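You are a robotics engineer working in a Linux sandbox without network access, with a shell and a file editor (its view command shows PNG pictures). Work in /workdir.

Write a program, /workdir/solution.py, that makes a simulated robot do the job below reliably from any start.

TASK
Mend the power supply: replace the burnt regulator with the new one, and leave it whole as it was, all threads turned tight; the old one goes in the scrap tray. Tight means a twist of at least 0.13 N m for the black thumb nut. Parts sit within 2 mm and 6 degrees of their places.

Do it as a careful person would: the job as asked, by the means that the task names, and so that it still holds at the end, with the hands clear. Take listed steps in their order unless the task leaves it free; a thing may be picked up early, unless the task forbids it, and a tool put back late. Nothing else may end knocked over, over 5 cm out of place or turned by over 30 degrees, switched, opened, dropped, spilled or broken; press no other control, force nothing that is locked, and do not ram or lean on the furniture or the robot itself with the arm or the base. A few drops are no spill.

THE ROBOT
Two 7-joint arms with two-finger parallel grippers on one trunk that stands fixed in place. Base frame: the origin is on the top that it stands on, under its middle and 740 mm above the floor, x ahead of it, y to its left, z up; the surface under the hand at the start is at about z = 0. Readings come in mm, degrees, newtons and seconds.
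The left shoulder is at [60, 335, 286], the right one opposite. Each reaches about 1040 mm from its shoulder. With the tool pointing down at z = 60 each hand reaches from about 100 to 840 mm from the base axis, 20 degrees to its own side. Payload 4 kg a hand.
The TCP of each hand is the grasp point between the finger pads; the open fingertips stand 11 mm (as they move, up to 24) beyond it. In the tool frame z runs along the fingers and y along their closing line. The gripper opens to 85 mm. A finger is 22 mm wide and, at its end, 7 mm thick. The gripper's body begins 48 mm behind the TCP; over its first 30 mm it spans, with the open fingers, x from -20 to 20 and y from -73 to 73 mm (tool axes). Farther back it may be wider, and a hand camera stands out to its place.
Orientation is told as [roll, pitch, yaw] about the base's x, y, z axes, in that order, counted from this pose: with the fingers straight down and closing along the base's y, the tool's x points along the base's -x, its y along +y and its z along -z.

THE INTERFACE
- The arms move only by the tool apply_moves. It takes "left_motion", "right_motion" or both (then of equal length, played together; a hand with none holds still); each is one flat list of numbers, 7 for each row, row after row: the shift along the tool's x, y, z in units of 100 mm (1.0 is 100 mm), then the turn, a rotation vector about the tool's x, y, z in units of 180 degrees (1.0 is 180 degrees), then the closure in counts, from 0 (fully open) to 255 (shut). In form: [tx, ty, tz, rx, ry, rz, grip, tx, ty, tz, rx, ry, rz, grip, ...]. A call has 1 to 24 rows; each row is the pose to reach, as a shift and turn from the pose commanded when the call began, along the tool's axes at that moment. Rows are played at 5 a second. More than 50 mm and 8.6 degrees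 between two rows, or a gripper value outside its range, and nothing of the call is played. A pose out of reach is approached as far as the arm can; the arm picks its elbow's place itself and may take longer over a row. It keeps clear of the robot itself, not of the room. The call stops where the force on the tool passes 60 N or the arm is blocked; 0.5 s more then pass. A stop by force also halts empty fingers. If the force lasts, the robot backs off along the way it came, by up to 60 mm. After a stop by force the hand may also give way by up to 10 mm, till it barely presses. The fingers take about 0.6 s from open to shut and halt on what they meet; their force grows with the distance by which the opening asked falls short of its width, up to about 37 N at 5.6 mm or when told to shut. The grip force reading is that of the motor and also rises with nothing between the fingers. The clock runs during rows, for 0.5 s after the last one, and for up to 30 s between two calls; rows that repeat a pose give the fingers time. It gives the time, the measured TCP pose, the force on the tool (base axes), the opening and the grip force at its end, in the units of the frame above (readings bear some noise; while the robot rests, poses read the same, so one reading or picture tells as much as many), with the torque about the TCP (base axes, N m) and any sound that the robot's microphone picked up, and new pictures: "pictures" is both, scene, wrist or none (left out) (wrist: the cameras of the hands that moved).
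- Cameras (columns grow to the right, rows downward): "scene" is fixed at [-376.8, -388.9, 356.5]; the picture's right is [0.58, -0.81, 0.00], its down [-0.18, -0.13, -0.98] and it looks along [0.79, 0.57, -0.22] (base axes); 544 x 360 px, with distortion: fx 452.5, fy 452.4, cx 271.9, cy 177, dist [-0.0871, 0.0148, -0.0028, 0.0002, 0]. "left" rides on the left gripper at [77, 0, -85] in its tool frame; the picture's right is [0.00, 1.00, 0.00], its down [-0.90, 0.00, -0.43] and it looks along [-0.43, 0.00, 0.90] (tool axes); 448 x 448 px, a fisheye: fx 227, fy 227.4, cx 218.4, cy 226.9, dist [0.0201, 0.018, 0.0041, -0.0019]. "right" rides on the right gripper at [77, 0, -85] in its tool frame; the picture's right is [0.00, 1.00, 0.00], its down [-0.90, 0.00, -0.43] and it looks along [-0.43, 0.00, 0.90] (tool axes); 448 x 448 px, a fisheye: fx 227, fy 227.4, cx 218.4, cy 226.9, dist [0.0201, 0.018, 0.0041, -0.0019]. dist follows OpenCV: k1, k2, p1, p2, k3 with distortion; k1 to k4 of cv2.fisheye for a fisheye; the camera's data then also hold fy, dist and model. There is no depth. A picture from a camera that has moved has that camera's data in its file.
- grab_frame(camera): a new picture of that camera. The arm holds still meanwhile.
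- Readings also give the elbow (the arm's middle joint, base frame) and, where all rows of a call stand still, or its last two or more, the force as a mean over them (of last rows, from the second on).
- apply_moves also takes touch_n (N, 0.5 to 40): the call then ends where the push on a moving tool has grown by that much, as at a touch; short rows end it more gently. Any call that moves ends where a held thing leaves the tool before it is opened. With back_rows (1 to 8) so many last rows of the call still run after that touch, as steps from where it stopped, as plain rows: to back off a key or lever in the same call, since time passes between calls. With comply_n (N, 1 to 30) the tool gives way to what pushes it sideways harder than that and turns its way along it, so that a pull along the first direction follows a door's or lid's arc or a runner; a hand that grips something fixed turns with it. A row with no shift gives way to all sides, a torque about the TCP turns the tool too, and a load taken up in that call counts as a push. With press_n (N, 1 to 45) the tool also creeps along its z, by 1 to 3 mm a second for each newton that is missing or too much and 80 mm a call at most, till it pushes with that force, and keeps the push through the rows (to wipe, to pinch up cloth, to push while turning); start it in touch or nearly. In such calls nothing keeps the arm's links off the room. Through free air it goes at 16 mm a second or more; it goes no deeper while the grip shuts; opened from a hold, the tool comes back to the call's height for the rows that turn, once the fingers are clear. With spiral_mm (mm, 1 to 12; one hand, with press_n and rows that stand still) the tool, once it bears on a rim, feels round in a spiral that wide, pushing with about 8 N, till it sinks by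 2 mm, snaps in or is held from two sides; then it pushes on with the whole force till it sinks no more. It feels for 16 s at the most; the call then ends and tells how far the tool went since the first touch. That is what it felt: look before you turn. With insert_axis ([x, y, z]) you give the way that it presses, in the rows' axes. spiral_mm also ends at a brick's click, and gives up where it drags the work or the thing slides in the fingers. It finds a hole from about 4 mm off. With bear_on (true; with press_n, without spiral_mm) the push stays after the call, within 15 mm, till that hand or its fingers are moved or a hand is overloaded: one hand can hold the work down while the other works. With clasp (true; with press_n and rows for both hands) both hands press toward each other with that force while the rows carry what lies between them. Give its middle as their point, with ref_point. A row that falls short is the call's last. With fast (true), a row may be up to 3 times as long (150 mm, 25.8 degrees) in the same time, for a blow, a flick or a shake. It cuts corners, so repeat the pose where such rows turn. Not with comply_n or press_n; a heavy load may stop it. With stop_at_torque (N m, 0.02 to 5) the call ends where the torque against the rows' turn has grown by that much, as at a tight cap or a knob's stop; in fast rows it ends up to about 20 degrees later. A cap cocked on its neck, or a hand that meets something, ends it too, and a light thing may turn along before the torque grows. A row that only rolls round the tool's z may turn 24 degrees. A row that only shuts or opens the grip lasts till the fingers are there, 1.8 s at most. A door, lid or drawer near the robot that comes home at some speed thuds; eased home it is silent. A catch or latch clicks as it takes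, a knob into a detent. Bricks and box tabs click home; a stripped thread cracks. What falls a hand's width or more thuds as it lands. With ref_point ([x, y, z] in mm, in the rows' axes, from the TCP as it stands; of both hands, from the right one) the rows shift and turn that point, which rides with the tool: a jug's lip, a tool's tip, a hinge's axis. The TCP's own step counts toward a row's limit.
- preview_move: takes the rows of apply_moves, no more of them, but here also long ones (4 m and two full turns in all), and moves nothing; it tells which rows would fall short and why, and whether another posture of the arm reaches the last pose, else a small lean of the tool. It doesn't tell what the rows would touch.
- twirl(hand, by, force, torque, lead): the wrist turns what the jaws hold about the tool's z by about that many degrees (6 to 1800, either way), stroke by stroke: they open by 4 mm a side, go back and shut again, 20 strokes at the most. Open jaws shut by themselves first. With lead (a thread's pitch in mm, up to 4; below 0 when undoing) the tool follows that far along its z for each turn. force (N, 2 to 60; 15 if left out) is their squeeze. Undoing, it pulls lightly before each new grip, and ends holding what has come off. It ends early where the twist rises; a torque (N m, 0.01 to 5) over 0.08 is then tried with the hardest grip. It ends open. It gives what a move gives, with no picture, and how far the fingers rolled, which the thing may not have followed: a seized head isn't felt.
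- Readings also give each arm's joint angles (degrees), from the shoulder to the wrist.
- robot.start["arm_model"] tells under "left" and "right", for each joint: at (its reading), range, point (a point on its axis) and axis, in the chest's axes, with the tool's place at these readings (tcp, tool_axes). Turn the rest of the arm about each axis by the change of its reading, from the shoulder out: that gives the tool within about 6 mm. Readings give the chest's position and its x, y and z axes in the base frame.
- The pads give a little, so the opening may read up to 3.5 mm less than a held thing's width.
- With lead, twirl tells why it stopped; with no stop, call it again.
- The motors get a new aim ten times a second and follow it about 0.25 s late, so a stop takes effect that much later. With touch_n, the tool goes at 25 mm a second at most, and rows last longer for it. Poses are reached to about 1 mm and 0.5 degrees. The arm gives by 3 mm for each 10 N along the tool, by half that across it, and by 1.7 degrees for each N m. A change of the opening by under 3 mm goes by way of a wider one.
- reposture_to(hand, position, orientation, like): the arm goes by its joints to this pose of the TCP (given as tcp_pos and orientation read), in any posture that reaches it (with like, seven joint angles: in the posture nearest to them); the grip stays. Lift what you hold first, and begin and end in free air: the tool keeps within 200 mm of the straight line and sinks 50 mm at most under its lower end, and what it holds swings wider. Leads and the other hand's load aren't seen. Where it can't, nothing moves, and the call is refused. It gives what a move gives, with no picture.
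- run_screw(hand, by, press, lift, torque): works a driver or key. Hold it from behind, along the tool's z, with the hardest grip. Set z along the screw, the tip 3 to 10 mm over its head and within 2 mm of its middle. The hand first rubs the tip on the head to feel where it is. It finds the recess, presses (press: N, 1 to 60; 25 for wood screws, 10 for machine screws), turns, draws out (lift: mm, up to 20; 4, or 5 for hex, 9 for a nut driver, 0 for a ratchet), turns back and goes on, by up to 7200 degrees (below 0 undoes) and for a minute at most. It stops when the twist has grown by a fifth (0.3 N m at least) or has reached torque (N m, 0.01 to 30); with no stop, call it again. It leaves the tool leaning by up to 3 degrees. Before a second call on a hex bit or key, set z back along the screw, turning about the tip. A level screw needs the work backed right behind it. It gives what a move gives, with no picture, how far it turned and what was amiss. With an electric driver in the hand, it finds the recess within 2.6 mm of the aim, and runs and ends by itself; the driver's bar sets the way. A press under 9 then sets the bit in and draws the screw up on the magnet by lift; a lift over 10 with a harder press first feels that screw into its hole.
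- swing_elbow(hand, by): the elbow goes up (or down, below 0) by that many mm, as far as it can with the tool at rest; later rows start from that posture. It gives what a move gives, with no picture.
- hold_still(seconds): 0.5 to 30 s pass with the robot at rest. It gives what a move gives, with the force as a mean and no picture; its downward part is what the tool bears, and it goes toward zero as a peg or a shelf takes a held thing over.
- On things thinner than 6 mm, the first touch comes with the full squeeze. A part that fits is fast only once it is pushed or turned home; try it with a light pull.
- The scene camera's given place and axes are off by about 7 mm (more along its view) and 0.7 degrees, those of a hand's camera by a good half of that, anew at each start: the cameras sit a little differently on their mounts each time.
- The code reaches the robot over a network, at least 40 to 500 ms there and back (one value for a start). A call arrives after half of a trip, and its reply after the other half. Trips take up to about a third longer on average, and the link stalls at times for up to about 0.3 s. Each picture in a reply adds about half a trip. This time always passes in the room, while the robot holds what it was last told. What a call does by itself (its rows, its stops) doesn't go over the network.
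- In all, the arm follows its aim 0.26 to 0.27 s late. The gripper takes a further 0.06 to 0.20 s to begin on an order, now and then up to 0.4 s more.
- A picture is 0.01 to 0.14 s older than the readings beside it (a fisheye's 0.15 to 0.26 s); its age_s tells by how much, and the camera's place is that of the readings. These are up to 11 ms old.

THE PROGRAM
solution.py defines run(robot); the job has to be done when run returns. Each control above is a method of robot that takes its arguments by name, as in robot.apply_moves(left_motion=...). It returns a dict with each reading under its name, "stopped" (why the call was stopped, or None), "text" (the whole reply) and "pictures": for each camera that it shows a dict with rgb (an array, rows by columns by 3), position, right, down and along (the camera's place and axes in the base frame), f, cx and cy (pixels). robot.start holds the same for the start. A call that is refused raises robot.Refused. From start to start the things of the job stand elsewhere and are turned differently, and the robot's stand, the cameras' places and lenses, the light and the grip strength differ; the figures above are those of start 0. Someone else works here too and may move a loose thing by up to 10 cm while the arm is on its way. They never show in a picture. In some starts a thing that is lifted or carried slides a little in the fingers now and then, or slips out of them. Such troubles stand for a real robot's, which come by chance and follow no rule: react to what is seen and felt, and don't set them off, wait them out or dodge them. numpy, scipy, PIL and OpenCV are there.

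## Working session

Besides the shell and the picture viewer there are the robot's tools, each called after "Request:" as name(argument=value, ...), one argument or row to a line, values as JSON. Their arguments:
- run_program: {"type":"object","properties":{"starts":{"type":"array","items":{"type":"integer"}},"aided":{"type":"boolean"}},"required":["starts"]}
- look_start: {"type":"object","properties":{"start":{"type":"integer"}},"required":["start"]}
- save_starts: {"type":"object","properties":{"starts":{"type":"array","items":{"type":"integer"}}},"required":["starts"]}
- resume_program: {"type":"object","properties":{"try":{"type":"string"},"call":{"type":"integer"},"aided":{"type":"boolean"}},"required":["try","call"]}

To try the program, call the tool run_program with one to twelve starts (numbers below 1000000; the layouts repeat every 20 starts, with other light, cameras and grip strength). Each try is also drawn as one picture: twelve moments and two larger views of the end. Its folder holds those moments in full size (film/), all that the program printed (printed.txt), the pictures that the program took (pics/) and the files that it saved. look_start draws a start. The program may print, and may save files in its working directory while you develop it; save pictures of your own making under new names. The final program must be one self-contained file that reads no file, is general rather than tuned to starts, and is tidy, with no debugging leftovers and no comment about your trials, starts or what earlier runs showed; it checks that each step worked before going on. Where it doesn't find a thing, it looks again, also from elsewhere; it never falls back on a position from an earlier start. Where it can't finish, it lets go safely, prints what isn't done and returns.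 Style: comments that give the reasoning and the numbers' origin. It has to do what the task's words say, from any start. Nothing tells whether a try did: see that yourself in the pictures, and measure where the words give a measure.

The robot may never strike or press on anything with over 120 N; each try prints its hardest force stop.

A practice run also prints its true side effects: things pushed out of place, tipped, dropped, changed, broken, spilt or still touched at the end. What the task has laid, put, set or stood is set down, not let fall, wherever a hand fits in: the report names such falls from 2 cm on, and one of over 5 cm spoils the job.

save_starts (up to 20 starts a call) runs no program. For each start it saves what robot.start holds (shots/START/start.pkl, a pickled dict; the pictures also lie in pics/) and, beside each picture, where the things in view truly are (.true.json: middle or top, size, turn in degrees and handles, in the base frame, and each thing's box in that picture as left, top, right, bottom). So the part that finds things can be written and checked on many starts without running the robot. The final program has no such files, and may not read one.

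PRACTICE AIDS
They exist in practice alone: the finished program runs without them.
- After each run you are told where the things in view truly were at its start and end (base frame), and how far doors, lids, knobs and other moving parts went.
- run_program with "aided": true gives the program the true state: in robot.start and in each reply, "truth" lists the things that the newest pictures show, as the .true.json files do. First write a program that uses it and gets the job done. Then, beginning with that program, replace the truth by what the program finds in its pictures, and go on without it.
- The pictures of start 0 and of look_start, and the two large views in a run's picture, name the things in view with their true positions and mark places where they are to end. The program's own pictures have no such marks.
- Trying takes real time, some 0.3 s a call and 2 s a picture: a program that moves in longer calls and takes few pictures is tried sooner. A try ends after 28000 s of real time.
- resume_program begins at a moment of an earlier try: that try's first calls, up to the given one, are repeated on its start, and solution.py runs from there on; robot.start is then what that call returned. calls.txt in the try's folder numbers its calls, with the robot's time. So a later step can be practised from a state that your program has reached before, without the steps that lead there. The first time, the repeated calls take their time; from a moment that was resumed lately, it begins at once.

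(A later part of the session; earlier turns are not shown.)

```bash
cd /workdir/dev; cat p3_arm.py; cat z_debug.py
```

```text
# --------------------------------------------------------------------------
# An arm
# --------------------------------------------------------------------------

CARRY = 135  # the lowest point of the hand or its load travels at this height: 15 mm over the case's handle
ROW_UNITS = np.array([100, 100, 100, 180, 180, 180])


class Upset(Exception):
    """A step went otherwise than planned; it is worth looking again and repeating it."""


class Failed(Exception):
    """The job cannot be finished."""


class Arm:
    """Moves are given in the base frame. Rows count from the commanded pose, which is not read
    back, so aim keeps an estimate of it. A held part is in part, its pose in the tool frame in held."""

    def __init__(self, robot, side):
        self.robot, self.side = robot, side
        self.sign = 1 if side == "left" else -1
        self.shoulder = np.array([60.0, 335.0 * self.sign])
        self.mount, self.mat, self.calibrated = np.zeros(6), None, False
        self.part = self.held = self.grip = None
        self._read(robot.start)
        self.aim, self.opening = self.tool, 85

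    def _read(self, reply):
        self.reply = reply
        self.tool = tool_pose(self.reading("tcp_pos"), 0)
        self.tool[:3, :3] = Rotation.from_euler("xyz", self.reading("orientation"), degrees=True).as_matrix() @ TOOL_DOWN
        self.gap = self.reading("finger_gap")

    def reading(self, name):
        return self.reply[f"{self.side}_{name}"]

    # ---- where the arm can go ----

    def bearing(self, xy):
        out = np.asarray(xy)[..., :2] - self.shoulder
        return np.degrees(np.arctan2(out[..., 1], out[..., 0]))

    def strain(self, xy):
        """How far a place lies outside the ring round the shoulder in which the hand works with ease.
        Pointing down at the bench, it reaches from about 240 to 720 mm."""
        return np.maximum(np.abs(np.linalg.norm(np.asarray(xy)[..., :2] - self.shoulder, axis=-1) - 470) - 170, 0)

    def facing(self, xyz, turn):
        """The tool pointing down with the wrist at a turn: 0 has the camera away from the shoulder."""
        return tool_pose(xyz, self.bearing(xyz) + 180 + turn)

    def watching(self, T):
        """The pose from which the camera sees, past the hand's load, what lies under T."""
        return T @ pose((-self.part.stand_off if self.part else 0, 0, 0))

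    def turn_at(self, T, near=0.0):
        return near + wrap(yaw_of(T) - self.bearing(T[:2, 3]) - 180 - near)

    def _way(self, stops, step, turn_step):
        """Poses from the aim through the stops. The wrist never turns through the end of its range,
        and straight lines are bent away from the shoulder where they would come too near it."""
        poses, start = [], self.aim
        turn = self.turn_at(start, near=-self.sign * self.reading("joint angles")[6])
        for goal in stops:
            a, b = start[:3, 3], goal[:3, 3]
            nearest = min(np.linalg.norm(p[:2] - self.shoulder) for p in (a, b))

            def points(count):
                line = np.linspace(a, b, count + 1)
                out = line[:, :2] - self.shoulder
                line[:, :2] = self.shoulder + out * np.maximum(nearest / np.linalg.norm(out, axis=1, keepdims=True), 1)
                return line

            end_turn = self.turn_at(goal, near=0.1 * turn)  # a little slack, so that noise cannot cost a full turn
            sweep = end_turn - turn + self.bearing(b) - self.bearing(a)
            lean_a, lean_b = (untwist(inv(tool_pose(T[:3, 3], yaw_of(T))) @ T) for T in (start, goal))
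            length = 20 * np.linalg.norm(np.diff(points(20), axis=0), axis=1).max()
            count = int(max(length / step, (abs(sweep) + np.linalg.norm(lean_b - lean_a)) / turn_step)) + 1
            for share, point in zip(np.linspace(0, 1, count + 1)[1:], points(count)[1:]):
                poses.append(tool_pose(point, yaw_of(start) + share * sweep) @ twist(lean_a + share * (lean_b - lean_a)))
            start, turn = goal, end_turn
        return poses

    def above(self, T, z=0.0):
        """T raised to the travelling height, and to z at least."""
        hang = T[2, 3] - apply(T @ self.held, self.part.body())[:, 2].min() if self.part else 24
        return raised(T, max(0, max(z, CARRY + hang) - T[2, 3]))

    def _stops(self, goals, detour):
        """Up, across and down to each goal. A detour turns the wrist over the middle of the bench,
        where the camera swings clear of the robot's own columns."""
        stops = [self.aim]
        for goal in goals:
            start, end = self.above(stops[-1], goal[2, 3]), self.above(goal, stops[-1][2, 3])
            middle = [self.facing((280, 0, end[2, 3]), self.turn_at(T)) for T in (start, end)]
            stops += [start, *middle * detour, end, goal]
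        return stops[1:]

    def _is_open(self, stops):
        try:
            reply = self.robot.preview_move(**self._rows(self._way(stops, 300, 120), unwind=True))
        except self.robot.Refused:  # too long a way to be previewed
            return False
        return "every row is in reach" in reply["text"]

    def reaches(self, *goals):
        """Whether the hand can travel to these poses in turn. A move would just fall short, unannounced."""
        return any(self._is_open(self._stops(goals, detour)) for detour in (False, True))

    # ---- moves ----

    def _rows(self, poses, unwind=False):
        """A preview's long rows take their turns literally, so there they have to count on past 180 degrees."""
        rows, last = [], np.zeros(3)
        for T in poses:
            move = untwist(inv(self.aim) @ T)
            if unwind and move[3:] @ last < 0 and np.linalg.norm(move[3:] - last) > 180:
                move[3:] *= 1 - 360 / np.linalg.norm(move[3:])
            last = move[3:]
            rows += [*map(float, move / ROW_UNITS), round((85 - self.opening) * 3)]
        return {f"{self.side}_motion": rows}

    def _play(self, poses, **options):
        """Play the rows, and tell whether they all ran. A load that is lost on the way is an upset."""
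        for first in range(0, len(poses), 24):
            self._read(self.robot.apply_moves(**self._rows(poses[first:first + 24]), **options))
            stopped = self.reply["stopped"]
            self.aim = self.tool if stopped or "press_n" in options else poses[first:first + 24][-1]
            if "passed its limit" in (stopped or ""):
                raise Failed("the hand has struck something")
            if self.part and (self.gap < self.grip.width - 5 or "left the tool" in (stopped or "")):
                part, self.part = self.part, None
                part.pose, part.lost = self.tool @ self.held, True
                raise Upset(f"the {part.name} slipped out")
            if stopped:
                return False
        return True

    def _arrive(self, goal):
        """The joints stick and slip, which scatters each arrival by 0.8 mm. So the reading corrects
        the estimate of the commanded pose by half only."""
        for _ in range(3):
            miss = untwist(inv(goal) @ self.tool)
            if np.linalg.norm(miss[:3]) < 8 and np.linalg.norm(miss[3:]) < 3:
                self.aim = goal @ twist(miss / 2)
                return
            self._play([self.aim])
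        self.aim = self.tool
        raise Upset("the hand fell short of its goal")

    def go(self, goal, step=40):
        if not self._play(self._way([goal], step, 8) + [goal]):
            raise Upset("the hand was stopped")
        self._arrive(goal)

    def align(self, goal, tolerance=0.6):
        """Nudge the hand until it stands on the goal, or as near as four arrivals bring it."""
        for _ in range(4):
            miss = untwist(inv(goal) @ self.tool)
            if np.hypot(*miss[:2]) < tolerance and abs(miss[2]) < 1.2 and np.abs(miss[3:]).max() < 0.7:
                return
            self.go(goal, step=5 if np.linalg.norm(miss[:3]) < 15 else 30)

    def rise(self, z=0.0):
        goal = self.above(self.aim, z)
        if goal[2, 3] > self.aim[2, 3] + 3:
            self.go(goal, step=12 if self.part else 25)

    def travel(self, goal):
        """Go to the goal's place, but not below the travelling height."""
        self.rise()
        goal = self.above(goal)
        ways = [self._stops([goal], detour) for detour in (False, True)]
        stops = next(filter(self._is_open, ways), None)
        if stops is None:
            raise Upset("the hand's way is barred")
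        if not self._play(self._way(stops, 30 if self.part else 40, 8) + [goal]):
            raise Upset("the hand was stopped")
        self._arrive(goal)

    def feel(self, goal, step=2, force=4):
        """Move until something is touched, and tell whether it was. The stop comes 0.25 s late, so
        rows of 2 mm keep the push under 12 N; longer rows (25 mm/s) are for ways that should be free."""
        touched = not self._play(self._way([goal], step, 4), touch_n=force)
        if not touched:
            self._arrive(goal)
        return touched

    def descend(self, goal):
        if self.feel(goal, step=15, force=6):
            raise Upset("something is in the way")

    def press(self, feel_round):
        """Press on, and if need be feel round for the hole; 4 mm is well over the error of the aim."""
        self._play([self.aim] * 5, press_n=10, **({"spiral_mm": 4} if feel_round else {}))

    def roll(self, angle, rise=0.0, step=23.5, **options):
        """Turn about the tool's own axis, counter-clockwise from above; tell whether it ran to its end."""
        shares = np.linspace(0, 1, int(abs(angle) / step) + 2)[1:]
        return self._play([self.aim @ pose((0, 0, -rise * share), -angle * share) for share in shares], **options)

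    def pull(self, rise):
        """Rise by so much, and tell how hard the hand is then held back."""
        self._play([raised(self.aim, rise)] * 3)
        return -self.reply.get(f"{self.side}_mean force", self.reading("ft_force"))[2]

    def open(self):
        """The freed hand springs to its commanded pose, which pressing may have shifted."""
        self.opening = min(self.grip.width + PLAY, 85)
        self._play([self.aim])
        self.aim = self.tool

    def close(self, gently=False):
        """Fingers that shut at full speed tip a light part that stands loose, so they pause just before it."""
        for self.opening in (self.grip.width + 3, 0) if gently else (0,):
            self._play([self.aim])
        if abs(self.gap - self.grip.width) > 3.5:  # the pads give by up to that much
            self.open()
            raise Upset("the fingers missed")

    def picture(self):
        """A picture is up to 0.26 s older than the place given with it, so the arm must be at rest."""
        for _ in range(4):
            before = self.tool
            self._play([self.aim])
            if np.abs(untwist(inv(before) @ self.tool) * [1, 1, 1, 3, 3, 3]).max() < 0.8:
                break
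        return self.robot.grab_frame(camera=self.side)["pictures"][self.side]

    def park(self):
        """Beside the robot, clear of the other arm's work and above all that stands on the bench."""
        self.travel(self.facing((300, 560 * self.sign, 340), 0))


# ======================= development only =======================
import builtins, pickle, time, os, traceback
_log=open('log.txt','w'); _S=dict(n=0,t=0,truth=[],pic=None,t0=time.time(),base=0)
def log(*a): builtins.print(f"[{_S['n']} {_S['t']:.0f}]",*a,file=_log); _log.flush()
def print(*a): builtins.print(f"[{_S['n']}]",*a); log('PRINT',*a)
def P(T): return None if T is None else ' '.join(f'{v:.1f}' for v in np.r_[T[:3,3],yaw_of(T),tilt_of(T)])
class Spy:
    def __init__(s,r): s._r=r; s.start=r.start; s.Refused=r.Refused
    def __getattr__(s,name):
        f=getattr(s._r,name)
        def g(**k):
            _S['n']+=1
            if name=='apply_moves' and _S.get('inject'):
                r=_S['inject'](s,k)
                if r: return r
            try: r=f(**k)
            except s.Refused as e: log('REFUSED',name,e); raise
            _S['t']=r.get('t',_S['t'])
            if name=='grab_frame': _S['truth']=r.get('truth',[])
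            if name=='preview_move' and 'every row' not in r['text']: log('  preview',r['text'][:170])
            if name=='apply_moves':
                side='left' if 'left_motion' in k else 'right'; o={a:b for a,b in k.items() if not a.endswith('motion')}
                extra=[l for l in r['text'].split('\n') if not l.startswith(('left','right','chest','t:','stopped'))]
                if r['stopped'] or extra or 'spiral_mm' in o or 'stop_at_torque' in o:
                    log('  move',o,r[side+'_tcp_pos'],r[side+'_orientation'],'F',r[side+'_ft_force'],'T',r[side+'_torque'],'gap',r[side+'_finger_gap'],(r['stopped'] or '')[:75],*extra)
            return r
        return g
_NAMES={'power supply':'power supply case','new regulator':'regulator','cover':'supply cover','fan':'cooling fan','first nut':'black thumb nut','second nut':'black thumb nut'}
def tru(thing,T):
    c=[t for t in _S['truth'] if t['name']==_NAMES.get(thing.name,thing.name) and 'centre' in t]
    if not c or T is None: return ''
    t=min(c,key=lambda t:np.hypot(*(T[:2,3]-t['centre'][:2]))); xy=np.array(t['centre'][:2])
    if thing.name=='power supply': xy=xy+6*np.array([-np.sin(np.radians(t['yaw'])),np.cos(np.radians(t['yaw']))])
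    return f"TRUE {xy.round(1)} z{t['foot_top_z'][0]} y{t['yaw']} t{t['tilt']}"
def _wrap(cls,name,after):
    f=getattr(cls,name)
    def g(s,*a,**k):
        r=f(s,*a,**k); after(s,r,*a,**k); return r
    setattr(cls,name,g)
_bf=best_fit; _fit=fit
def fit(*a,**k):
    r=_fit(*a,**k); _S['raw']=r; return r
def best_fit(*a,**k):
    r=_bf(*a,**k); _S['fit']=r; return r
_wrap(Job,'track',lambda s,r,v,t: t.pose is not None and not t.lost and log(' track',t.name,r,f"{_S['fit'].score:.2f}" if 'fit' in _S else '',P(t.pose),tru(t,t.pose)))
_sp=Job.spot
def _spot(s,v,t):
    before=t.pose; r=_sp(s,v,t)
    if not r or before is None or apart(before,t.pose)>8: log(' spot',t.name,r,P(t.pose),tru(t,t.pose))
    return r
Job.spot=_spot
_wrap(Job,'measure',lambda s,r,v,*a: log(' measure',s.arm.part.name,f"{_S['fit'].score:.2f}",'held',s.arm.held[:3,3].round(1),P(s.arm.tool@s.arm.held),tru(s.arm.part,s.arm.tool@s.arm.held)))
_wrap(Job,'calibrate',lambda s,r,t: log(' calibrated',s.arm.side,s.arm.mount.round(2),P(t.pose),[round(fit([v],t,t.pose,reaches=(2,)).score,2) for v in r]))
_wrap(Job,'free_spot',lambda s,r,g: log(' free_spot',P(r)))
_wrap(Job,'take_hold',lambda s,r,p,g: log(' hold',p.name,s.arm.side,P(s.arm.tool),'turn',round(s.arm.turn_at(s.arm.tool)),'held',s.arm.held[:3,3].round(1),'gap',s.arm.gap,'F',s.arm.reading('ft_force')))
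_wrap(Job,'longest_stroke',lambda s,r,n: log(' stroke',r))
_wrap(Job,'check_nut',lambda s,r,n: log(' check_nut'))
_wrap(Arm,'pull',lambda s,r,d: log('  pull',round(r,1),s.reading('tcp_pos'),s.reading('ft_force')))
_wrap(Arm,'park',lambda s,r: log(' parked',s.side))
_wrap(Job,'sits',lambda s,r,v,p: log(' sits',p.name,r,P(s.case.pose),f"{_S['raw'].score:.2f}",untwist(inv(s.case.seat_of(p))@_S['raw'].pose).round(1),tru(p,s.case.seat_of(p))))
_lk=Job.look
def _look(s):
    v=_lk(s); a=s.arm
    with open('looks.pkl','ab') as f: pickle.dump(dict(n=_S['n'],side=a.side,tool=a.tool,gap=a.gap,mount=a.mount.copy(),mat=a.mat,part=a.part and a.part.name,held=a.held,calibrated=a.calibrated,
        things={t.name:(t.pose,getattr(t,'seated',None),t.lost) for t in (s.case,s.tray,*s.parts)},truth=_S['truth']),f)
    return v
Job.look=_look
def _dump(job,name):
    r=job.robot; job.robot=None
    for a in job.arms: a.robot=None; rep=a.reply; a.reply={k:v for k,v in rep.items() if k!='pictures'}
    def flat(o): return {k:v for k,v in o.__dict__.items() if k not in('shape','parts','part')}
    d=dict(n=_S['n'],arms=[{**flat(a),'grip':a.grip and tuple(a.grip)} for a in job.arms],part=[job.parts.index(a.part) if a.part else None for a in job.arms],arm=job.arms.index(job.arm) if job.arm else None,
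           things=[flat(t) for t in (job.case,job.tray,*job.parts)],bare=np.packbits(job.bench.bare))
    pickle.dump(d,open(name,'wb')); job.robot=r
    for a in job.arms: a.robot=r
def _load(job,name):
    d=pickle.load(open(name,'rb')); _S['n']=d['n']
    for a,x,p in zip(job.arms,d['arms'],d['part']):
        a.__dict__.update(x); a.grip=a.grip and Grip(*a.grip); a.robot=job.robot; a.part=None if p is None else job.parts[p]
    job.arm=job.arms[d['arm']]
    for t,x in zip((job.case,job.tray,*job.parts),d['things']): t.__dict__.update(x)
    job.case.rebuild(); job.bench.bare=np.unpackbits(d['bare'])[:job.bench.bare.size].reshape(job.bench.bare.shape).astype(bool)
_steps=Job.steps
def steps(s):
    all_=list(_steps(s))
    _S['job']=s
    if RESUME: _load(s,RESUME[0])
    out=[]
    for i,(name,f,a) in enumerate(all_):
        if (RESUME and i<RESUME[1]) or i>LAST: continue
        def g(*a,i=i,name=name,f=f):
            log(f'STEP {i}',name,f'real {time.time()-_S["t0"]:.0f}'); _dump(s,f'state_{_S["n"]}_{i}.pkl'); return (HOOK.get(i) or f)(*((s,) if HOOK.get(i) else ()),*a)
        out.append((name,g,a))
    return out
Job.steps=steps
def plan_drop(mode,value):
    """let go when the load passes a height over its seat / a distance from its seat / after a time"""
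    def inject(spy,k):
        job=_S['job']; a=job.arm; key=a.side+'_motion'
        if not a.part or key not in k or 'press_n' in k: return
        rows=np.reshape(k[key],(-1,7)); Ts=[a.aim@a.held]+[a.aim@twist(r[:6]*ROW_UNITS)@a.held for r in rows]; seat=job.case.seat_of(a.part)
        q=[(T[2,3] if apart(T,seat)<6 else np.nan) if mode=='height' else apart(T,seat) for T in Ts]
        hit=[i for i in range(len(rows)) if (q[i]-value)*(q[i+1]-value)<0]
        if not hit: return
        i=hit[0]; rows=rows[:i+3].copy(); rows[max(i-1,0)+1 if i else 0:,6]=round((85-a.grip.width-12)*3); _S['inject']=None
        spy._r.apply_moves(**{key:[float(x) for x in rows.ravel()]}); _S['n']+=1
        r=spy._r.apply_moves(**{key:[0,0,0,0,0,0,255]}); _S['t']=r['t']; log('DROPPED',a.part.name,mode,round(value),P(Ts[i+1]))
        return {**r,'stopped':'the held thing left the tool'}
    _S['inject']=inject
RESUME=None; LAST=99; HOOK={}
_run=run
def run(robot):
    try: _run(Spy(robot))
    except Exception: log(traceback.format_exc()); raise
    log('END real',round(time.time()-_S['t0']))
```

```bash
cd /workdir/dev; sed -n 1,330p p4_job.py
```

```text
# --------------------------------------------------------------------------
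# The job
# --------------------------------------------------------------------------

PITCH = 0.8  # of the studs' thread: a nut rises 5 mm in its six and a bit turns
THREAD = 5.0
COLUMNS = [(0, 0), (60, 335), (60, -335)]  # where the robot's mast and arms stand
TIGHT = 0.22  # N m, with a good margin over the 0.13 that is asked and the sensor's noise of 0.02


class Job:
    def __init__(self, robot):
        self.robot = robot
        self.arms = [Arm(robot, "right"), Arm(robot, "left")]
        self.arm = None
        self.nuts = [Nut("first nut", 52), Nut("second nut", -52)]
        self.stack = [Sink(), Fan(), Cover()]
        self.burnt, self.new, self.tray = Regulator(burnt=True), Regulator(burnt=False), Tray()
        self.parts = [self.burnt, self.new, *self.stack, *self.nuts]
        for part in self.parts:
            part.seated = part is not self.new
        self.case = Case(self.parts)
        self.bench = Bench()
        self.blocked = []  # tool poses that could not be reached for something in the way

    def steps(self):
        yield "look over the bench", self.survey, ()
        for part in self.nuts + self.stack[::-1]:
            yield f"take off the {part.name}", self.take_off, (part,)
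        yield "put the burnt regulator in the scrap tray", self.scrap, ()
        for part in [self.new] + self.stack:
            yield f"fit the {part.name}", self.install, (part,)
        for nut in self.nuts:
            yield f"screw the {nut.name} tight", self.fasten, (nut,)

    def attempt(self, step, arguments):
        """Every step starts from what is known at the time, so after an upset it is simply called again."""
        for _ in range(15):
            try:
                self.recover()
                return step(*arguments)
            except Upset as upset:
                print(f"Trying again: {upset}.")
        raise Failed("the step went wrong fifteen times")

    # ---- seeing ----

    def things(self):
        """What stands on the bench, as far as is known. Seated and held parts have no pose of their own."""
        return [thing for thing in (self.case, self.tray, *self.parts) if thing.pose is not None and not thing.lost]

    def view(self, arm, picture):
        hiders = {thing: (thing.shape, thing.pose) for thing in self.things()}
        hiders[arm] = (hand_shape(arm.gap), arm.tool)
        if arm.part:
            hiders[arm.part] = (arm.part.shape, arm.tool @ arm.held)
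        view = View(picture, arm.mount, hiders, arm.mat)
        arm.mat = view.mat
        # Lower down, the hand's own shadow darkens the mat too much; a fallen part is no lasting obstacle.
        if arm.tool[2, 3] > CARRY and not any(part.lost for part in self.parts):
            self.bench.update(view)
        return view

    def look(self):
        return self.view(self.arm, self.arm.picture())

    def track(self, view, thing):
        """Refit a thing near its last pose, and tell whether it is there."""
        if thing.pose is None:
            return False
        found = best_fit(view, thing, thing.pose, FLAT if view.mount.any() else ROUGH)
        unmoved = apart(found.pose, thing.pose) < 2  # a fit that confirms the last one needs less proof
        T = thing.recognise(view, found.pose) if found.score > thing.sure - 0.15 * unmoved else None
        if T is not None:
            thing.pose = upright(T, thing.pose[2, 3])
        return T is not None

    def spot(self, view, thing):
        """Find an upright thing in the picture, where it was or else anywhere; tell whether it was found."""
        if self.track(view, thing):
            return True
        spread = FLAT if view.mount.any() else ROUGH
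        taken = heights(other for other in self.things() if other is not thing)
        for guess in search(view, thing):
            starts = [fit([view], thing, guess @ pose(yaw=yaw), spread, reaches=(8, 4)).pose for yaw in (0, 90)]
            found = max((best_fit(view, thing, start, spread) for start in starts), key=lambda found: found.score)
            T = thing.recognise(view, found.pose) if found.score > thing.sure else None
            if T is not None and on_mat(view, thing, T) and not taken[cell_of(T[:3, 3])]:
                thing.pose = upright(T)
                return True
        return False

    def sits(self, views, part):
        """Whether a part is in its seat, within the millimetre of play that it has there; if so, note it.
        The case is fitted with the part in it, because a part can hide most of the case."""
        part.seated = True
        self.case.rebuild()
        case = fit(views, self.case, self.case.pose, reaches=(4, 2.5)).pose
        found = fit(views, part, case @ pose(part.seat), (0.5, 0.5, 0, 0, 0, 0.5), reaches=(2.5, 2))
        part.seated = found.score > part.sure and apart(found.pose, case @ pose(part.seat)) < 1.8
        if part.seated:
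            self.case.pose, part.pose, part.lost = case, None, False
        self.case.rebuild()
        return part.seated

    def find(self, thing):
        """Look for a thing from above its last place, then over the whole bench, with either arm."""
        for arm in self.free_arms():
            self.use(arm)
            if not arm.part:
                arm.opening = 85
            stands = [tool_pose((x, y * arm.sign, 330), 90 * arm.sign) for x, y in ((290, 80), (240, -150), (400, 300))]
            if thing.pose is not None:
                stands = [arm.watching(arm.facing((*thing.pose[:2, 3], z), turn)) for z, turn in ((220, -70), (270, 70))] + stands
            for stand in stands:
                if arm.reaches(stand):
                    arm.travel(stand)
                    if self.spot(self.look(), thing):
                        return
        if isinstance(thing, Part) and thing.pose is not None:
            thing.lost = True
            raise Upset(f"the {thing.name} no longer stands upright")
        raise Failed(f"the {thing.name} is nowhere to be seen")

    def circle(self, T, low=185):
        """Views of a place from all round, two low and two high."""
        arm = self.arm
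        for turn, z in ((-120, low), (-40, 270), (40, 270), (120, low)):
            ways = ((1, z), (0.8, z), (0.6, low + 15))
            stand = next(filter(arm.reaches, (arm.facing((*T[:2, 3], z), share * turn) for share, z in ways)), None)
            if stand is not None:
                arm.travel(stand)
                yield self.look()

    def locate(self, part):
        """Find how a fallen part lies. Only pictures from all round and close by can be trusted with that."""
        places = [part.pose] + [pose((x, y, 0)) for x, y in ((300, 0), (380, 280), (380, -280), (150, 0))]
        for _ in range(8):
            place = places.pop(0)
            if self.arm.strain(place[:2, 3]) > 60:
                self.use(min(self.arms, key=lambda arm: arm.strain(place[:2, 3])))
            self.arm.opening = 85
            if not self.arm.calibrated:
                self.calibrate(self.case)
            views = list(self.circle(place, low=150 + max(part.size[2], 35)))  # it may lie high on the case
            found = Hunt(views, part, self.things(), self.bench).result() if len(views) > 1 else None
            if found and apart(found.pose, place) > 70:
                places.insert(0, found.pose)
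            elif found and found.score > 0.55:
                return self.note(views, part, found.pose)
            elif not places:
                break
        raise Failed(f"the {part.name} is nowhere to be seen")

    def note(self, views, part, T):
        """Take note of a fallen part's pose. It stays lost unless it is in its seat or upright on the mat."""
        if tilt_of(T) < 20:
            clearest = max(views, key=lambda view: len(view.visible_edges(part, T)))
            known = part.recognise(clearest, T)
            T = T if known is None else known
            miss = untwist(inv(self.case.seat_of(part)) @ T)
            if np.abs(miss).max() < 4 and not isinstance(part, Nut) and self.sits(views, part):
                return
            standing = fit(views, part, upright(T))
            if T[2, 3] < 2.5 and standing.score > fit(views, part, T, FREE).score - 0.1:
                T, part.lost = standing.pose, False
        if isinstance(part, Nut) and 20 < tilt_of(T) < 160:
            T = T @ pose(yaw=np.degrees(np.arctan2(T[2, 1], T[2, 0])))  # spun so that its y is level
        part.pose = T

    def sight(self, thing):
        """Check from here that a thing is where the step was planned for, and return the picture."""
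        planned, view = thing.pose, self.look()
        if not self.spot(view, thing):
            self.find(thing)
        elif apart(planned, thing.pose) < 20 and abs(wrap(yaw_of(planned) - yaw_of(thing.pose))) < 15:
            return view
        raise Upset(f"the {thing.name} was not where it was last seen")

    def measure(self, view, spread=None):
        """Refit the held part, which may have slid in the fingers or been pushed up between them."""
        arm, part = self.arm, self.arm.part
        found = best_fit(view, part, arm.tool @ arm.held, spread or part.play_in_hand, drops=(0, 4, -4))
        if found.score > 0.5 and arm.grip.plain:
            arm.held = inv(arm.tool) @ found.pose

    def calibrate(self, thing):
        """Find the camera's true place on the hand: only then do views from all round agree on a thing."""
        arm, views, poses = self.arm, [], []
        for view in self.circle(thing.pose):
            if self.spot(view, thing):
                views.append(view)
                poses.append((thing.pose, arm.tool))
        if len(views) < 3:
            self.find(thing)
            raise Upset(f"the {thing.name} was not seen from all round")
        # A first guess: the camera's sideways error shifts each view's result along the hand's axes.
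        system = np.vstack([np.hstack([np.eye(2), -tool[:2, :2]]) for _, tool in poses])
        x, y, *error = np.linalg.lstsq(system, np.concatenate([T[:2, 3] for T, _ in poses]), rcond=None)[0]
        arm.mount[:3] += views[-1].given[:3, :3].T @ arm.tool[:3, :3] @ np.r_[error, 0]
        found = fit(views, thing, pose((x, y, 0), yaw_of(thing.pose)), reaches=(6, 4, 2.5, 2), calibrate=True)
        if min(fit([view], thing, found.pose, (0.3, 0.3, 0, 0, 0, 0.2), (2,)).score for view in views) < thing.sure:
            arm.mount[:] = 0
            raise Upset("the views do not agree")
        thing.pose, arm.calibrated = found.pose, True
        return views

    # ---- choosing arms, grips and spots ----

    def free_arms(self):
        """The arms that may work next, the working one first."""
        return [self.arm] + [arm for arm in self.arms if arm is not self.arm and not self.arm.part]

    def use(self, arm):
        if arm is not self.arm:
            next(other for other in self.arms if other is not arm).park()
            self.arm = arm

    def handiest(self, routes):
        """Of several (grip, tool poses in turn), the one in reach with the easiest wrist and the most room."""
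        room = self.bench.room(self.things())

        def cost(route):
            grip, tools = route
            turns = np.abs([self.arm.turn_at(T) for T in tools])
            cramped = sum(np.maximum(15 - room(apply(T, hand_points(grip))), 0).mean() for T in tools)
            return (0.1 * turns + np.maximum(turns - 100, 0)).sum() + 40 * cramped + 180 - tilt_of(tools[0])

        return next((route for route in sorted(routes, key=cost)[:6] if self.arm.reaches(*route[1])), None)

    def free_spot(self, goal):
        """A pose on the bench for the held part: near the case, with room for it and the hand. If it
        is to go on to a goal out of this arm's reach, where the other arm reaches, and turned its way."""
        arm, part = self.arm, self.arm.part
        rest = arm.grip.rest
        hands = [rest @ inv(arm.held)]
        if tilt_of(rest) > 0:  # to be righted, it will be gripped again from either side
            tip = pose((0, 0, tip_reach(arm.grip.width)))
            hands += [pose((hands[0] @ tip)[:3, 3], yaw_of(hands[0])) @ pitched(lean) @ tool_pose((0, 0, 0), 0) @ inv(tip)
                      for lean in LEANS]
        points = np.vstack([apply(rest, part.body())] + [apply(hand, hand_points(arm.grip)) for hand in hands])
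        room = self.bench.room(self.things())
        places = cells_at(0)[::4, ::4].reshape(-1, 3)
        places = places[sum(each.strain(places) for each in ([arm] if goal is None else self.arms)) == 0]
        by_column = sum(np.maximum(200 - np.linalg.norm(places[:, :2] - xy, axis=1), 0) for xy in COLUMNS)
        spots = []
        for yaw in range(0, 360, 30):
            clear = room(places[:, None] + apply(pose(yaw=yaw), points)).min(1)
            turn = np.abs(wrap(yaw + yaw_of(hands[0]) - arm.bearing(places) - 180))
            cost = np.linalg.norm(places - self.case.pose[:3, 3], axis=1) + 5 * np.maximum(45 - clear, 0) + 0.3 * turn
            cost += 2 * by_column + (0 if goal is None else abs(wrap(yaw_of(goal) - yaw)))
            spots += [(cost[i], yaw, *places[i]) for i in np.flatnonzero((clear >= 12) & (turn < 125))]
        for _, yaw, *place in sorted(spots)[:400:20]:
            if all(arm.reaches(pose(place, yaw) @ hand) for hand in hands):
                return pose(place, yaw) @ rest
        raise Failed(f"there is no room on the bench for the {part.name}")

    # ---- picking up and setting down ----

    def pose_of(self, part):
        return self.case.seat_of(part) if part.seated else part.pose

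    def choose_grip(self, part, goals):
        """Take the arm and the grip that reach both the part and a goal, or failing that the part. Grips
        that leave it nearer to upright come first; those that have met something, or might, come last."""
        T = self.pose_of(part)
        known = heights(thing for thing in self.things() if thing is not part)
        unknown = self.bench.footprints({*self.things(), part} if part.lost else self.things())[1]

        def is_clear(grip, height):
            tool = T @ grip.pose
            points = apply(tool, hand_points(grip))
            leans = -0.6 < tool[2, 0] < 0.9 and abs(tool[2, 1]) < 0.6 and tool[2, 2] < -0.4
            untried = all(np.abs(untwist(inv(tool) @ met)).max() > 8 for met in self.blocked)
            return part.seated or leans and untried and np.all(points[:, 2] > height[cell_of(points)] + 1)

        def choices(height):
            plain = [grip for grip in part.plain_grips() if is_clear(grip, height)]
            yield [(grip, [T @ grip.pose, goal @ grip.pose]) for grip in plain for goal in goals]
            yield [(grip, [T @ grip.pose]) for grip in plain]
            for group in () if part.seated else ((0,), (1, -1), (2,)):
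                sides = [grips for quarters in group for grips in part.other_grips(quarters)]
                firmest = [next((grip for grip in grips if is_clear(grip, height)), None) for grips in sides]
                yield [(grip, [T @ grip.pose]) for grip in firmest if grip]

        for height in (np.where(unknown, np.inf, known), known):
            for routes in filter(None, choices(height)):
                for arm in self.free_arms():
                    if max(arm.strain(tool[:2, 3]) for tool in routes[0][1]) < 90:
                        self.use(arm)
                        route = self.handiest(routes)
                        if route:
                            return route[0]
        if self.blocked:
            self.blocked.clear()
            raise Upset(f"every grip on the {part.name} has been tried")
        raise Failed(f"the {part.name} is out of reach")

    def reach_round(self, part, grip):
        """Bring the open fingers round a part, checking on the way down that it is still there.
        One that lies askew has just been seen from all round, which a single picture cannot better."""
        arm, thing = self.arm, self.case if part.seated else part
        arm.grip, arm.opening = grip, min(grip.width + PLAY, 85)

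        def goal():
            return self.pose_of(part) @ grip.pose

        def over():
            """12 mm over the part's top, from where the fingers slide down along its faces."""
            up = UP - goal()[2, 1] * goal()[:3, 1]
            sunk = apply(self.pose_of(part), part.body())[:, 2].max() - apply(goal(), hand_points(grip))[:, 2].min()
            return pose((sunk + 12) * up / up[2]) @ goal()

        arm.travel(over())
        if not part.lost:
            self.sight(thing)
        self.blocked.append(goal())
        arm.descend(over())
        before = goal()
        if not part.lost and not (self.track(self.look(), thing) and np.abs(untwist(inv(before) @ goal())).max() < 6):
            self.blocked.pop()
            raise Upset(f"the {thing.name} has moved")
        arm.align(over(), tolerance=min(1.5, (arm.opening - grip.width) / 10))
        arm.descend(goal())
        self.blocked.pop()

    def take_hold(self, part, held):
        self.arm.part, self.arm.held = part, held
```

```bash
cd /workdir/dev; sed -n 330,620p p4_job.py
```

```text
        self.arm.part, self.arm.held = part, held
        part.pose, part.seated, part.lost = None, False, False
        self.case.rebuild()

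    def pick(self, part, goals=()):
        grip = self.choose_grip(part, goals)
        arm = self.arm
        if not arm.calibrated:
            self.calibrate(self.case if part.seated or part.lost else part)
        self.reach_round(part, grip)
        arm.align(self.pose_of(part) @ grip.pose, tolerance=0.6 if part.seated or isinstance(part, Nut) else 1.2)
        arm.close(gently=True)
        miss = untwist(inv(self.pose_of(part) @ grip.pose) @ arm.tool)
        self.take_hold(part, inv(grip.pose @ twist(miss * [1, 0, 1, 0, 1, 0])))  # the pads centre and square it

    def bring(self, part, goals):
        """Carry a part to above the handiest of its goal poses, and return that one. What one arm
        or one grip cannot do alone goes by way of a spot on the bench."""
        if self.arm.part is not part:
            self.pick(part, goals)
        arm = self.arm
        arm.rise()
        route = arm.grip.plain and self.handiest([(arm.grip, [goal @ inv(arm.held)]) for goal in goals])
        if not route:
            self.set_aside(goals[0] if arm.grip.plain else None)
            raise Upset(f"the {part.name} needs another grip")
        arm.travel(arm.watching(route[1][0]))
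        return route[1][0] @ arm.held

    def release(self, T):
        """Let go of the held part, which stands at T, and draw the hand straight up."""
        arm = self.arm
        part, arm.part = arm.part, None
        part.pose = T
        arm.open()
        arm.rise()

    def set_down(self, goal):
        arm, part = self.arm, self.arm.part
        arm.descend(raised(goal, 12) @ inv(arm.held))
        if not arm.feel(raised(goal, -10) @ inv(arm.held)):
            raise Upset(f"nothing bears the {part.name}")
        if not arm.grip.plain:
            part.lost = True
            self.release(arm.tool @ arm.held)
            raise Upset(f"the {part.name} needs another look")
        self.release(upright(arm.tool @ arm.held, goal[2, 3]))
        self.sight(part)

    def set_aside(self, goal=None):
        arm = self.arm
        arm.rise()
        spot = self.free_spot(goal)
        for _ in range(3):  # the picture from above the spot may show that it is no longer free
            arm.travel(spot @ inv(arm.held))
            self.measure(self.look())
            if self.bench.room(self.things())(apply(spot, arm.part.body())).min() >= 9:
                return self.set_down(spot)
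            spot = self.free_spot(goal)
        raise Upset("the spots on the bench were taken")

    # ---- the nuts ----

    def longest_stroke(self, nut):
        """Half of the longest turn that the wrist can make over a nut's stud."""
        place = (self.case.seat_of(nut) @ nut.plain_grips()[0].pose)[:3, 3]
        for arm in self.free_arms():
            self.use(arm)
            for half in (130, 100, 70, 45):
                if arm.reaches(arm.facing(place, -half), arm.facing(place, half)):
                    return half
        raise Failed(f"the wrist cannot turn the {nut.name}")

    def nut_grip(self, nut, turn, risen):
        """The tool's pose, in the frame of a nut's seat, when the nut has risen so far on its stud."""
        seat = self.case.seat_of(nut)
        return inv(seat) @ self.arm.facing((seat @ pose((0, 0, risen)) @ nut.plain_grips()[0].pose)[:3, 3], turn)

    def on_thread(self):
        """Pull at the gripped nut. The arm gives 3 mm for 10 N and scatters by 1 mm, so a thread
        that holds shows within 6 mm. Otherwise the nut is free, and has been lifted by that much."""
        return any(self.arm.pull(rise) > 2.5 for rise in (2, 2, 2))

    def unscrew(self, nut):
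        half = self.longest_stroke(nut)
        arm = self.arm
        if not arm.calibrated:
            self.calibrate(self.case)
        lead = PITCH * 2 * half / 360
        self.reach_round(nut, Grip(self.nut_grip(nut, -half, nut.risen), nut.holds[0].width))
        for _ in range(int(2 * THREAD / lead)):
            arm.align(self.case.seat_of(nut) @ self.nut_grip(nut, -half, nut.risen), tolerance=1.0)
            arm.close()
            if not arm.roll(2 * half, rise=lead):
                arm.open()
                raise Upset("the hand was stopped")
            nut.risen = min(nut.risen + lead, THREAD)
            level = arm.aim[2, 3]
            if not self.on_thread():
                return self.take_hold(nut, inv(nut.plain_grips()[0].pose))
            arm.open()
            arm.roll(-2 * half, rise=level - arm.aim[2, 3])
        raise Failed(f"the {nut.name} does not come off")

    def start_thread(self, nut):
        """Set a nut on its stud and turn it until the thread holds it; only then may the fingers open."""
        if self.arm.part is not nut:
            self.bring(nut, [self.case.seat_of(nut) @ pose(yaw=yaw) for yaw in range(0, 360, 45)])
        arm, half = self.arm, self.longest_stroke(nut)
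        turned = upright(self.case.seat_of(nut) @ self.nut_grip(nut, half, 0) @ arm.held)
        self.aim_over_seat(nut, yaw_of(turned) - yaw_of(self.case.pose))
        if not arm.feel(raised(arm.aim, -nut.lead - 6)):
            raise Upset("the nut did not meet its stud")
        if nut.tries:
            arm.press(feel_round=True)
        nut.tries += 1
        arm.roll(-2 * half, press_n=5, stop_at_torque=TIGHT)
        if not self.on_thread():
            if nut.tries % 3 == 0:  # it may be upside down, or sit crooked in the fingers
                self.set_aside()
                nut.lost = True
            raise Upset("the thread did not catch")
        nut.seated, nut.risen, arm.part = True, THREAD - PITCH * 2 * half / 360, None
        self.case.rebuild()
        arm.open()
        return half

    def fasten(self, nut):
        if nut.seated:
            half = self.longest_stroke(nut)
            self.reach_round(nut, Grip(self.nut_grip(nut, half, nut.risen), nut.holds[0].width))
        else:
            half = self.start_thread(nut)
        arm, lead = self.arm, PITCH * 2 * half / 360
        for _ in range(int(2 * THREAD / lead)):
            self.regrip(nut, half)
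            seated = not arm.roll(-2 * half, rise=-min(lead, nut.risen), stop_at_torque=0.1)
            nut.risen = max(nut.risen - lead, 0)
            arm.open()
            if seated:
                # The last twist goes slowly, so that the late stop does not overstrain the thread.
                self.regrip(nut, 30)
                tight = not arm.roll(-70, step=3, stop_at_torque=TIGHT)
                arm.roll(-20, step=3)  # the reading chatters; this is safe, as the pads slip at 0.3 N m
                arm.open()
                if tight:
                    return self.check_nut(nut)
        raise Failed(f"the {nut.name} does not get tight")

    def regrip(self, nut, turn):
        arm = self.arm
        goal = self.case.seat_of(nut) @ self.nut_grip(nut, turn, nut.risen)
        arm.roll(turn - arm.turn_at(arm.aim), rise=goal[2, 3] - arm.aim[2, 3])
        arm.align(goal, tolerance=1.0)
        arm.close()

    def check_nut(self, nut):
        """A nut that binds before it is down on the cover is cross-threaded."""
        self.arm.rise()
        view = self.sight(self.case)
        del view.hiders[self.case]
        seat = self.case.seat_of(nut)
        found = max((fit([view], nut, raised(seat, dz), (0.3, 0.3, 5, 0, 0, 0)) for dz in (0, 2, 4)), key=lambda found: found.score)
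        if found.pose[2, 3] - seat[2, 3] > 2.5:
            raise Failed(f"the {nut.name} binds before it is down")

    # ---- the steps ----

    def survey(self):
        def seen_at_start(thing):
            return any(self.spot(self.view(arm, self.robot.start["pictures"][arm.side]), thing) for arm in self.arms)

        def effort(arm):
            """Most of the work is at the case, so that counts most."""
            return sum((3 if thing is self.case else 1) * arm.strain(thing.pose[:2, 3]) for thing in self.things())

        if self.arm is None:
            if seen_at_start(self.case):
                seen_at_start(self.new)
                seen_at_start(self.tray)
            self.use(min(self.arms, key=effort))
        if self.case.pose is None:
            self.find(self.case)
        self.use(min(self.arms, key=effort))
        views = self.calibrate(self.case)
        self.case.find_front(views)
        for thing in (self.new, self.tray):
            if not any(self.spot(view, thing) for view in views):
                self.find(thing)

    def recover(self):
        """Find what has fallen, and if it lies askew, take it to a free spot and turn it toward upright."""
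        for part in self.parts:
            if part.lost:
                self.locate(part)
            if part.lost:
                self.pick(part)
                self.set_aside()

    def take_off(self, part):
        if part.seated and isinstance(part, Nut):
            self.unscrew(part)
        elif part.seated:
            self.pick(part)
        if self.arm.part:
            self.set_aside()

    def scrap(self):
        part, tray = self.burnt, self.tray
        if part.pose is None or np.any(np.abs(apply(inv(tray.pose), part.pose[:3, 3])[:2]) > (45, 35)):
            goal = self.bring(part, [tray.pose @ pose((0, 0, tray.floor), yaw) for yaw in range(0, 360, 45)])
            self.measure(self.sight(tray))
            self.set_down(pose((*tray.pose[:2, 3], tray.floor), yaw_of(goal)))

    def aim_over_seat(self, part, yaw=0.0):
        """Bring the held part to just above its guides, measuring it and the case in the same pictures."""
        arm = self.arm

        def over_seat(clearance):
            return self.case.seat_of(part) @ pose((0, 0, part.lead + clearance), yaw) @ inv(arm.held)

        arm.travel(arm.watching(over_seat(0)))
        self.measure(self.sight(self.case))
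        arm.align(arm.above(over_seat(0)), tolerance=1.5)
        arm.descend(over_seat(9))
        view = self.look()
        if not part.stand_off:
            self.track(view, self.case)
        self.measure(view)
        arm.align(over_seat(3))

    def install(self, part):
        if part.seated:
            return
        self.bring(part, [self.case.seat_of(part)])
        arm = self.arm
        self.aim_over_seat(part)
        arm.feel(raised(arm.aim, -part.lead - 7))
        for pushes in range(4):  # a plain push, then a spiral for each of the cover's two sets of guides
            self.measure(self.look(), SLID)
            if (arm.tool @ arm.held)[2, 3] < part.seat[2] + min(part.lead / 2, 4):
                break
            if pushes == 3:
                raise Upset(f"the {part.name} does not go home")
            arm.press(feel_round=pushes > 0)
        part.lost = True  # until it has been seen to sit
        self.release(arm.tool @ arm.held)
        if not self.sits([self.look()], part):
            raise Upset(f"the {part.name} does not sit right")

    def let_go(self):
        """Leave the bench safe: set down what is held, and lift the hand clear."""
        arm = self.arm
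        if arm.part:
            try:
                self.set_aside()
            except (Upset, Failed, self.robot.Refused):
                if arm.part:
                    arm.feel(raised(arm.aim, -(arm.tool @ arm.held)[2, 3] - 5), step=4)
                    self.release(arm.tool @ arm.held)
        if arm.opening == 0:
            arm.open()
        arm.rise(280)


def run(robot):
    job = Job(robot)
    to_do = list(job.steps())
    try:
        while to_do:
            job.attempt(*to_do[0][1:])
            del to_do[0]
        print("Done: the new regulator is in, the supply is closed, and the burnt one is in the scrap tray.")
    except (Failed, robot.Refused) as trouble:
        print(f"Stopped: {trouble}. Not done: {'; '.join(name for name, *_ in to_do)}.")
    try:
        job.let_go()
    except (Upset, robot.Refused) as trouble:
        print(f"The hand is not clear: {trouble}.")
```

```bash
cd /workdir/dev; cat rum2.py; cat fall.py; python3 fall.py; cat /tmp/r1.txt; cat /tmp/bash_jobs.1000/0f2558a85843/stdout | tail -12; ps aux | grep python | head
```

```text
from fall import *
from t10 import show
import time
def bench_before(run,n):
    b=Bench()
    for k,d in looks(run).items():
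        if k<n and d['tool'][2,3]>135 and (k<30 or k%3==0): b.update(rebuild(d)[1])
    return b
if __name__=='__main__':
    A=landings(os.environ.get('PAT','017_*')); ims=[]
    for i in map(int,sys.argv[1:]):
        a=A[i]; jv=[rebuild(d) for d in a['ds']]; job=jv[-1][0]; views=[v for _,v in jv]; part=job.by[a['name']]; job.bench=bench_before(a['run'],a['ds'][0]['n']); t0=time.time()
        f=Hunt(views,part,job.things(),job.bench).result(); t1=time.time()-t0
        if f is None: print(i,a['name'],'NONE'); continue
        e=np.linalg.norm(apply(f.pose,(0,0,part.size[2]/2))-a['true']['centre']); ims+=[show(v,[(part,f.pose)],out=160) for v in views]; ims+=[0*ims[0]]*(-len(ims)%3)
        job.note(views,part,f.pose)
        print(i,a['name'],a['true']['centre'][2],a['true']['tilt'],f'{t1:.0f}s {f.score:.2f} n{f.count} e{e:.0f} t{tilt_of(f.pose):.0f}','seated' if part.seated else 'askew' if part.lost else 'standing',flush=True)
    tile(ims,9,os.environ.get('OUT','/workdir/pics/a.png'))
from lk import *
import re
def landings(pat='017_*'):
    out=[]
    for run in sorted(glob.glob('/workdir/runs/'+pat)):
        L=looks(run)
        for l in open(run+'/log.txt'):
            m=re.match(r'\[(\d+) \d+\] LANDED (.*?) (radius|height|\w+) rel',l)
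            if not m: continue
            n=int(m[1]); ds=[L[k] for k in L if k<=n][-3:]; name=m[2]
            ds=[d for d in ds if d['things'][name][2]]
            c=[t for t in ds[-1]['truth'] if t['name']==NAMES.get(name,name) and 'centre' in t]
            if 'nut' in name and len(c)==2:
                job,v=rebuild(ds[-1]); o=next(x for x in job.nuts if x.name!=name); oT=job.pose_of(o); c.sort(key=lambda t:-np.hypot(*(oT[:2,3]-t['centre'][:2])))
            out.append(dict(run=os.path.basename(run),n=n,name=name,ds=ds,true=c[0]))
    return out
def crop(v,p,half,out=300):
    c=v.project(np.array(p,float)); r=half*227/np.linalg.norm(v.camera()[:3,3]-p); s=out/(2*r)
    M=np.array([[s,0,out/2-s*c[0]],[0,s,out/2-s*c[1]]])
    return cv2.warpAffine((255*(v.rgb[:,:,::-1]/255)**0.6).astype(np.uint8),M,(out,out),flags=cv2.INTER_CUBIC),M
if __name__=='__main__':
    A=landings(); ims=[]
    for i,a in enumerate(A): print(i,a['run'],a['n'],a['name'],len(a['ds']),a['true']['centre'],a['true']['tilt'])
    for i in map(int,sys.argv[1:]):
        a=A[i]
        for d in a['ds']:
            job,v=rebuild(d); im,M=crop(v,a['true']['centre'],max(job.by[a['name']].size)*1.5+5,250); cv2.putText(im,str(i),(5,15),0,0.5,(0,255,255),1); ims.append(im)
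        ims+=[0*ims[0]]*(-len(ims)%3)
    if ims: tile(ims,6)
0 017_start21 184 second nut 3 [280.0, 254.0, 109.0] 0
1 017_start22 101 first nut 3 [457.0, 84.0, 11.0] 90
2 017_start22 182 second nut 3 [275.0, 249.0, 109.0] 0
3 017_start23 194 cover 3 [240.0, 138.0, 84.0] 0
4 017_start23 226 cover 3 [333.0, 68.0, 36.0] 164
5 017_start23 254 fan 3 [240.0, 137.0, 91.0] 0
6 017_start23 284 fan 3 [105.0, 165.0, 8.0] 180
7 017_start23 312 heat sink 3 [211.0, 156.0, 70.0] 21
8 017_start24 220 fan 3 [290.0, 230.0, 91.0] 0
9 017_start24 251 fan 3 [222.0, 81.0, 8.0] 180
10 017_start24 278 heat sink 3 [290.0, 230.0, 76.0] 0
11 017_start24 308 heat sink 3 [283.0, 120.0, 46.0] 54
12 017_start24 338 burnt regulator 3 [242.0, -91.0, 7.0] 0
13 017_start26 199 cover 3 [203.0, 93.0, 84.0] 0
14 017_start26 233 cover 3 [386.0, -97.0, 36.0] 180
15 017_start26 261 fan 3 [203.0, 93.0, 91.0] 0
16 017_start26 292 fan 3 [213.0, 103.0, 94.0] 9
17 017_start27 101 first nut 3 [224.0, -42.0, 6.0] 180
18 017_start27 179 second nut 3 [238.0, 55.0, 109.0] 0
19 017_start28 107 first nut 3 [383.0, 123.0, 114.0] 90
20 017_start31 193 cover 3 [543.0, 222.0, 58.0] 138
21 017_start31 223 fan 3 [363.0, 140.0, 25.0] 90
22 017_start31 250 heat sink 3 [346.0, 235.0, 76.0] 0
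23 017_start31 280 heat sink 3 [246.0, 177.0, 14.0] 169
24 017_start31 307 burnt regulator 3 [346.0, 235.0, 55.0] 0
25 017_start31 337 burnt regulator 3 [351.0, 244.0, 60.0] 0
26 017_start32 106 first nut 3 [283.0, -29.0, 112.0] 38
27 017_start33 183 second nut 3 [284.0, 175.0, 109.0] 0
28 017_start36 225 fan 3 [326.0, 193.0, 91.0] 0
29 017_start36 257 fan 3 [481.0, 207.0, 8.0] 180
30 017_start36 285 heat sink 3 [327.0, 190.0, 88.0] 0
31 017_start37 107 first nut 3 [235.0, 94.0, 6.0] 0
32 017_start37 188 second nut 3 [282.0, 160.0, 109.0] 0
0 second nut 109.0 0 49s 0.52 n128 e1 t5 askew
1 first nut 11.0 90 46s 0.80 n131 e5 t85 askew
2 second nut 109.0 0 50s 0.81 n140 e264 t170 askew
17 first nut 6.0 180 49s 0.70 n80 e146 t117 askew
18 second nut 109.0 0 46s 0.88 n138 e1 t9 askew
19 first nut 114.0 90 50s 0.77 n100 e3 t107 askew
26 first nut 112.0 38 48s 0.76 n141 e1 t31 askew
27 second nut 109.0 0 48s 0.66 n133 e1 t5 askew
31 first nut 6.0 0 45s 0.76 n127 e0 t15 standing
32 second nut 109.0 0 52s 0.77 n132 e1 t6 askew
6 fan 8.0 180 56s 0.96 n382 e2 t180 askew
1801 ../solution.py
4 cover 36.0 164 52s 0.86 n401 e1 t163 askew
14 cover 36.0 180 54s 0.83 n357 e2 t179 askew
20 cover 58.0 138 46s 0.61 n393 e2 t140 askew
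7 heat sink 70.0 21 54s 0.95 n446 e1 t21 askew
11 heat sink 46.0 54 52s 0.59 n414 e1 t53 askew
30 heat sink 88.0 0 50s 0.79 n420 e1 t1 askew
23 heat sink 14.0 169 54s 0.97 n262 e3 t166 askew
25 burnt regulator 60.0 0 58s 0.96 n235 e2 t1 askew
12 burnt regulator 7.0 0 55s 0.97 n233 e3 t2 standing
agent     5934  0.0  0.0   4320  2668 ?        S    04:59   0:00 grep python
```

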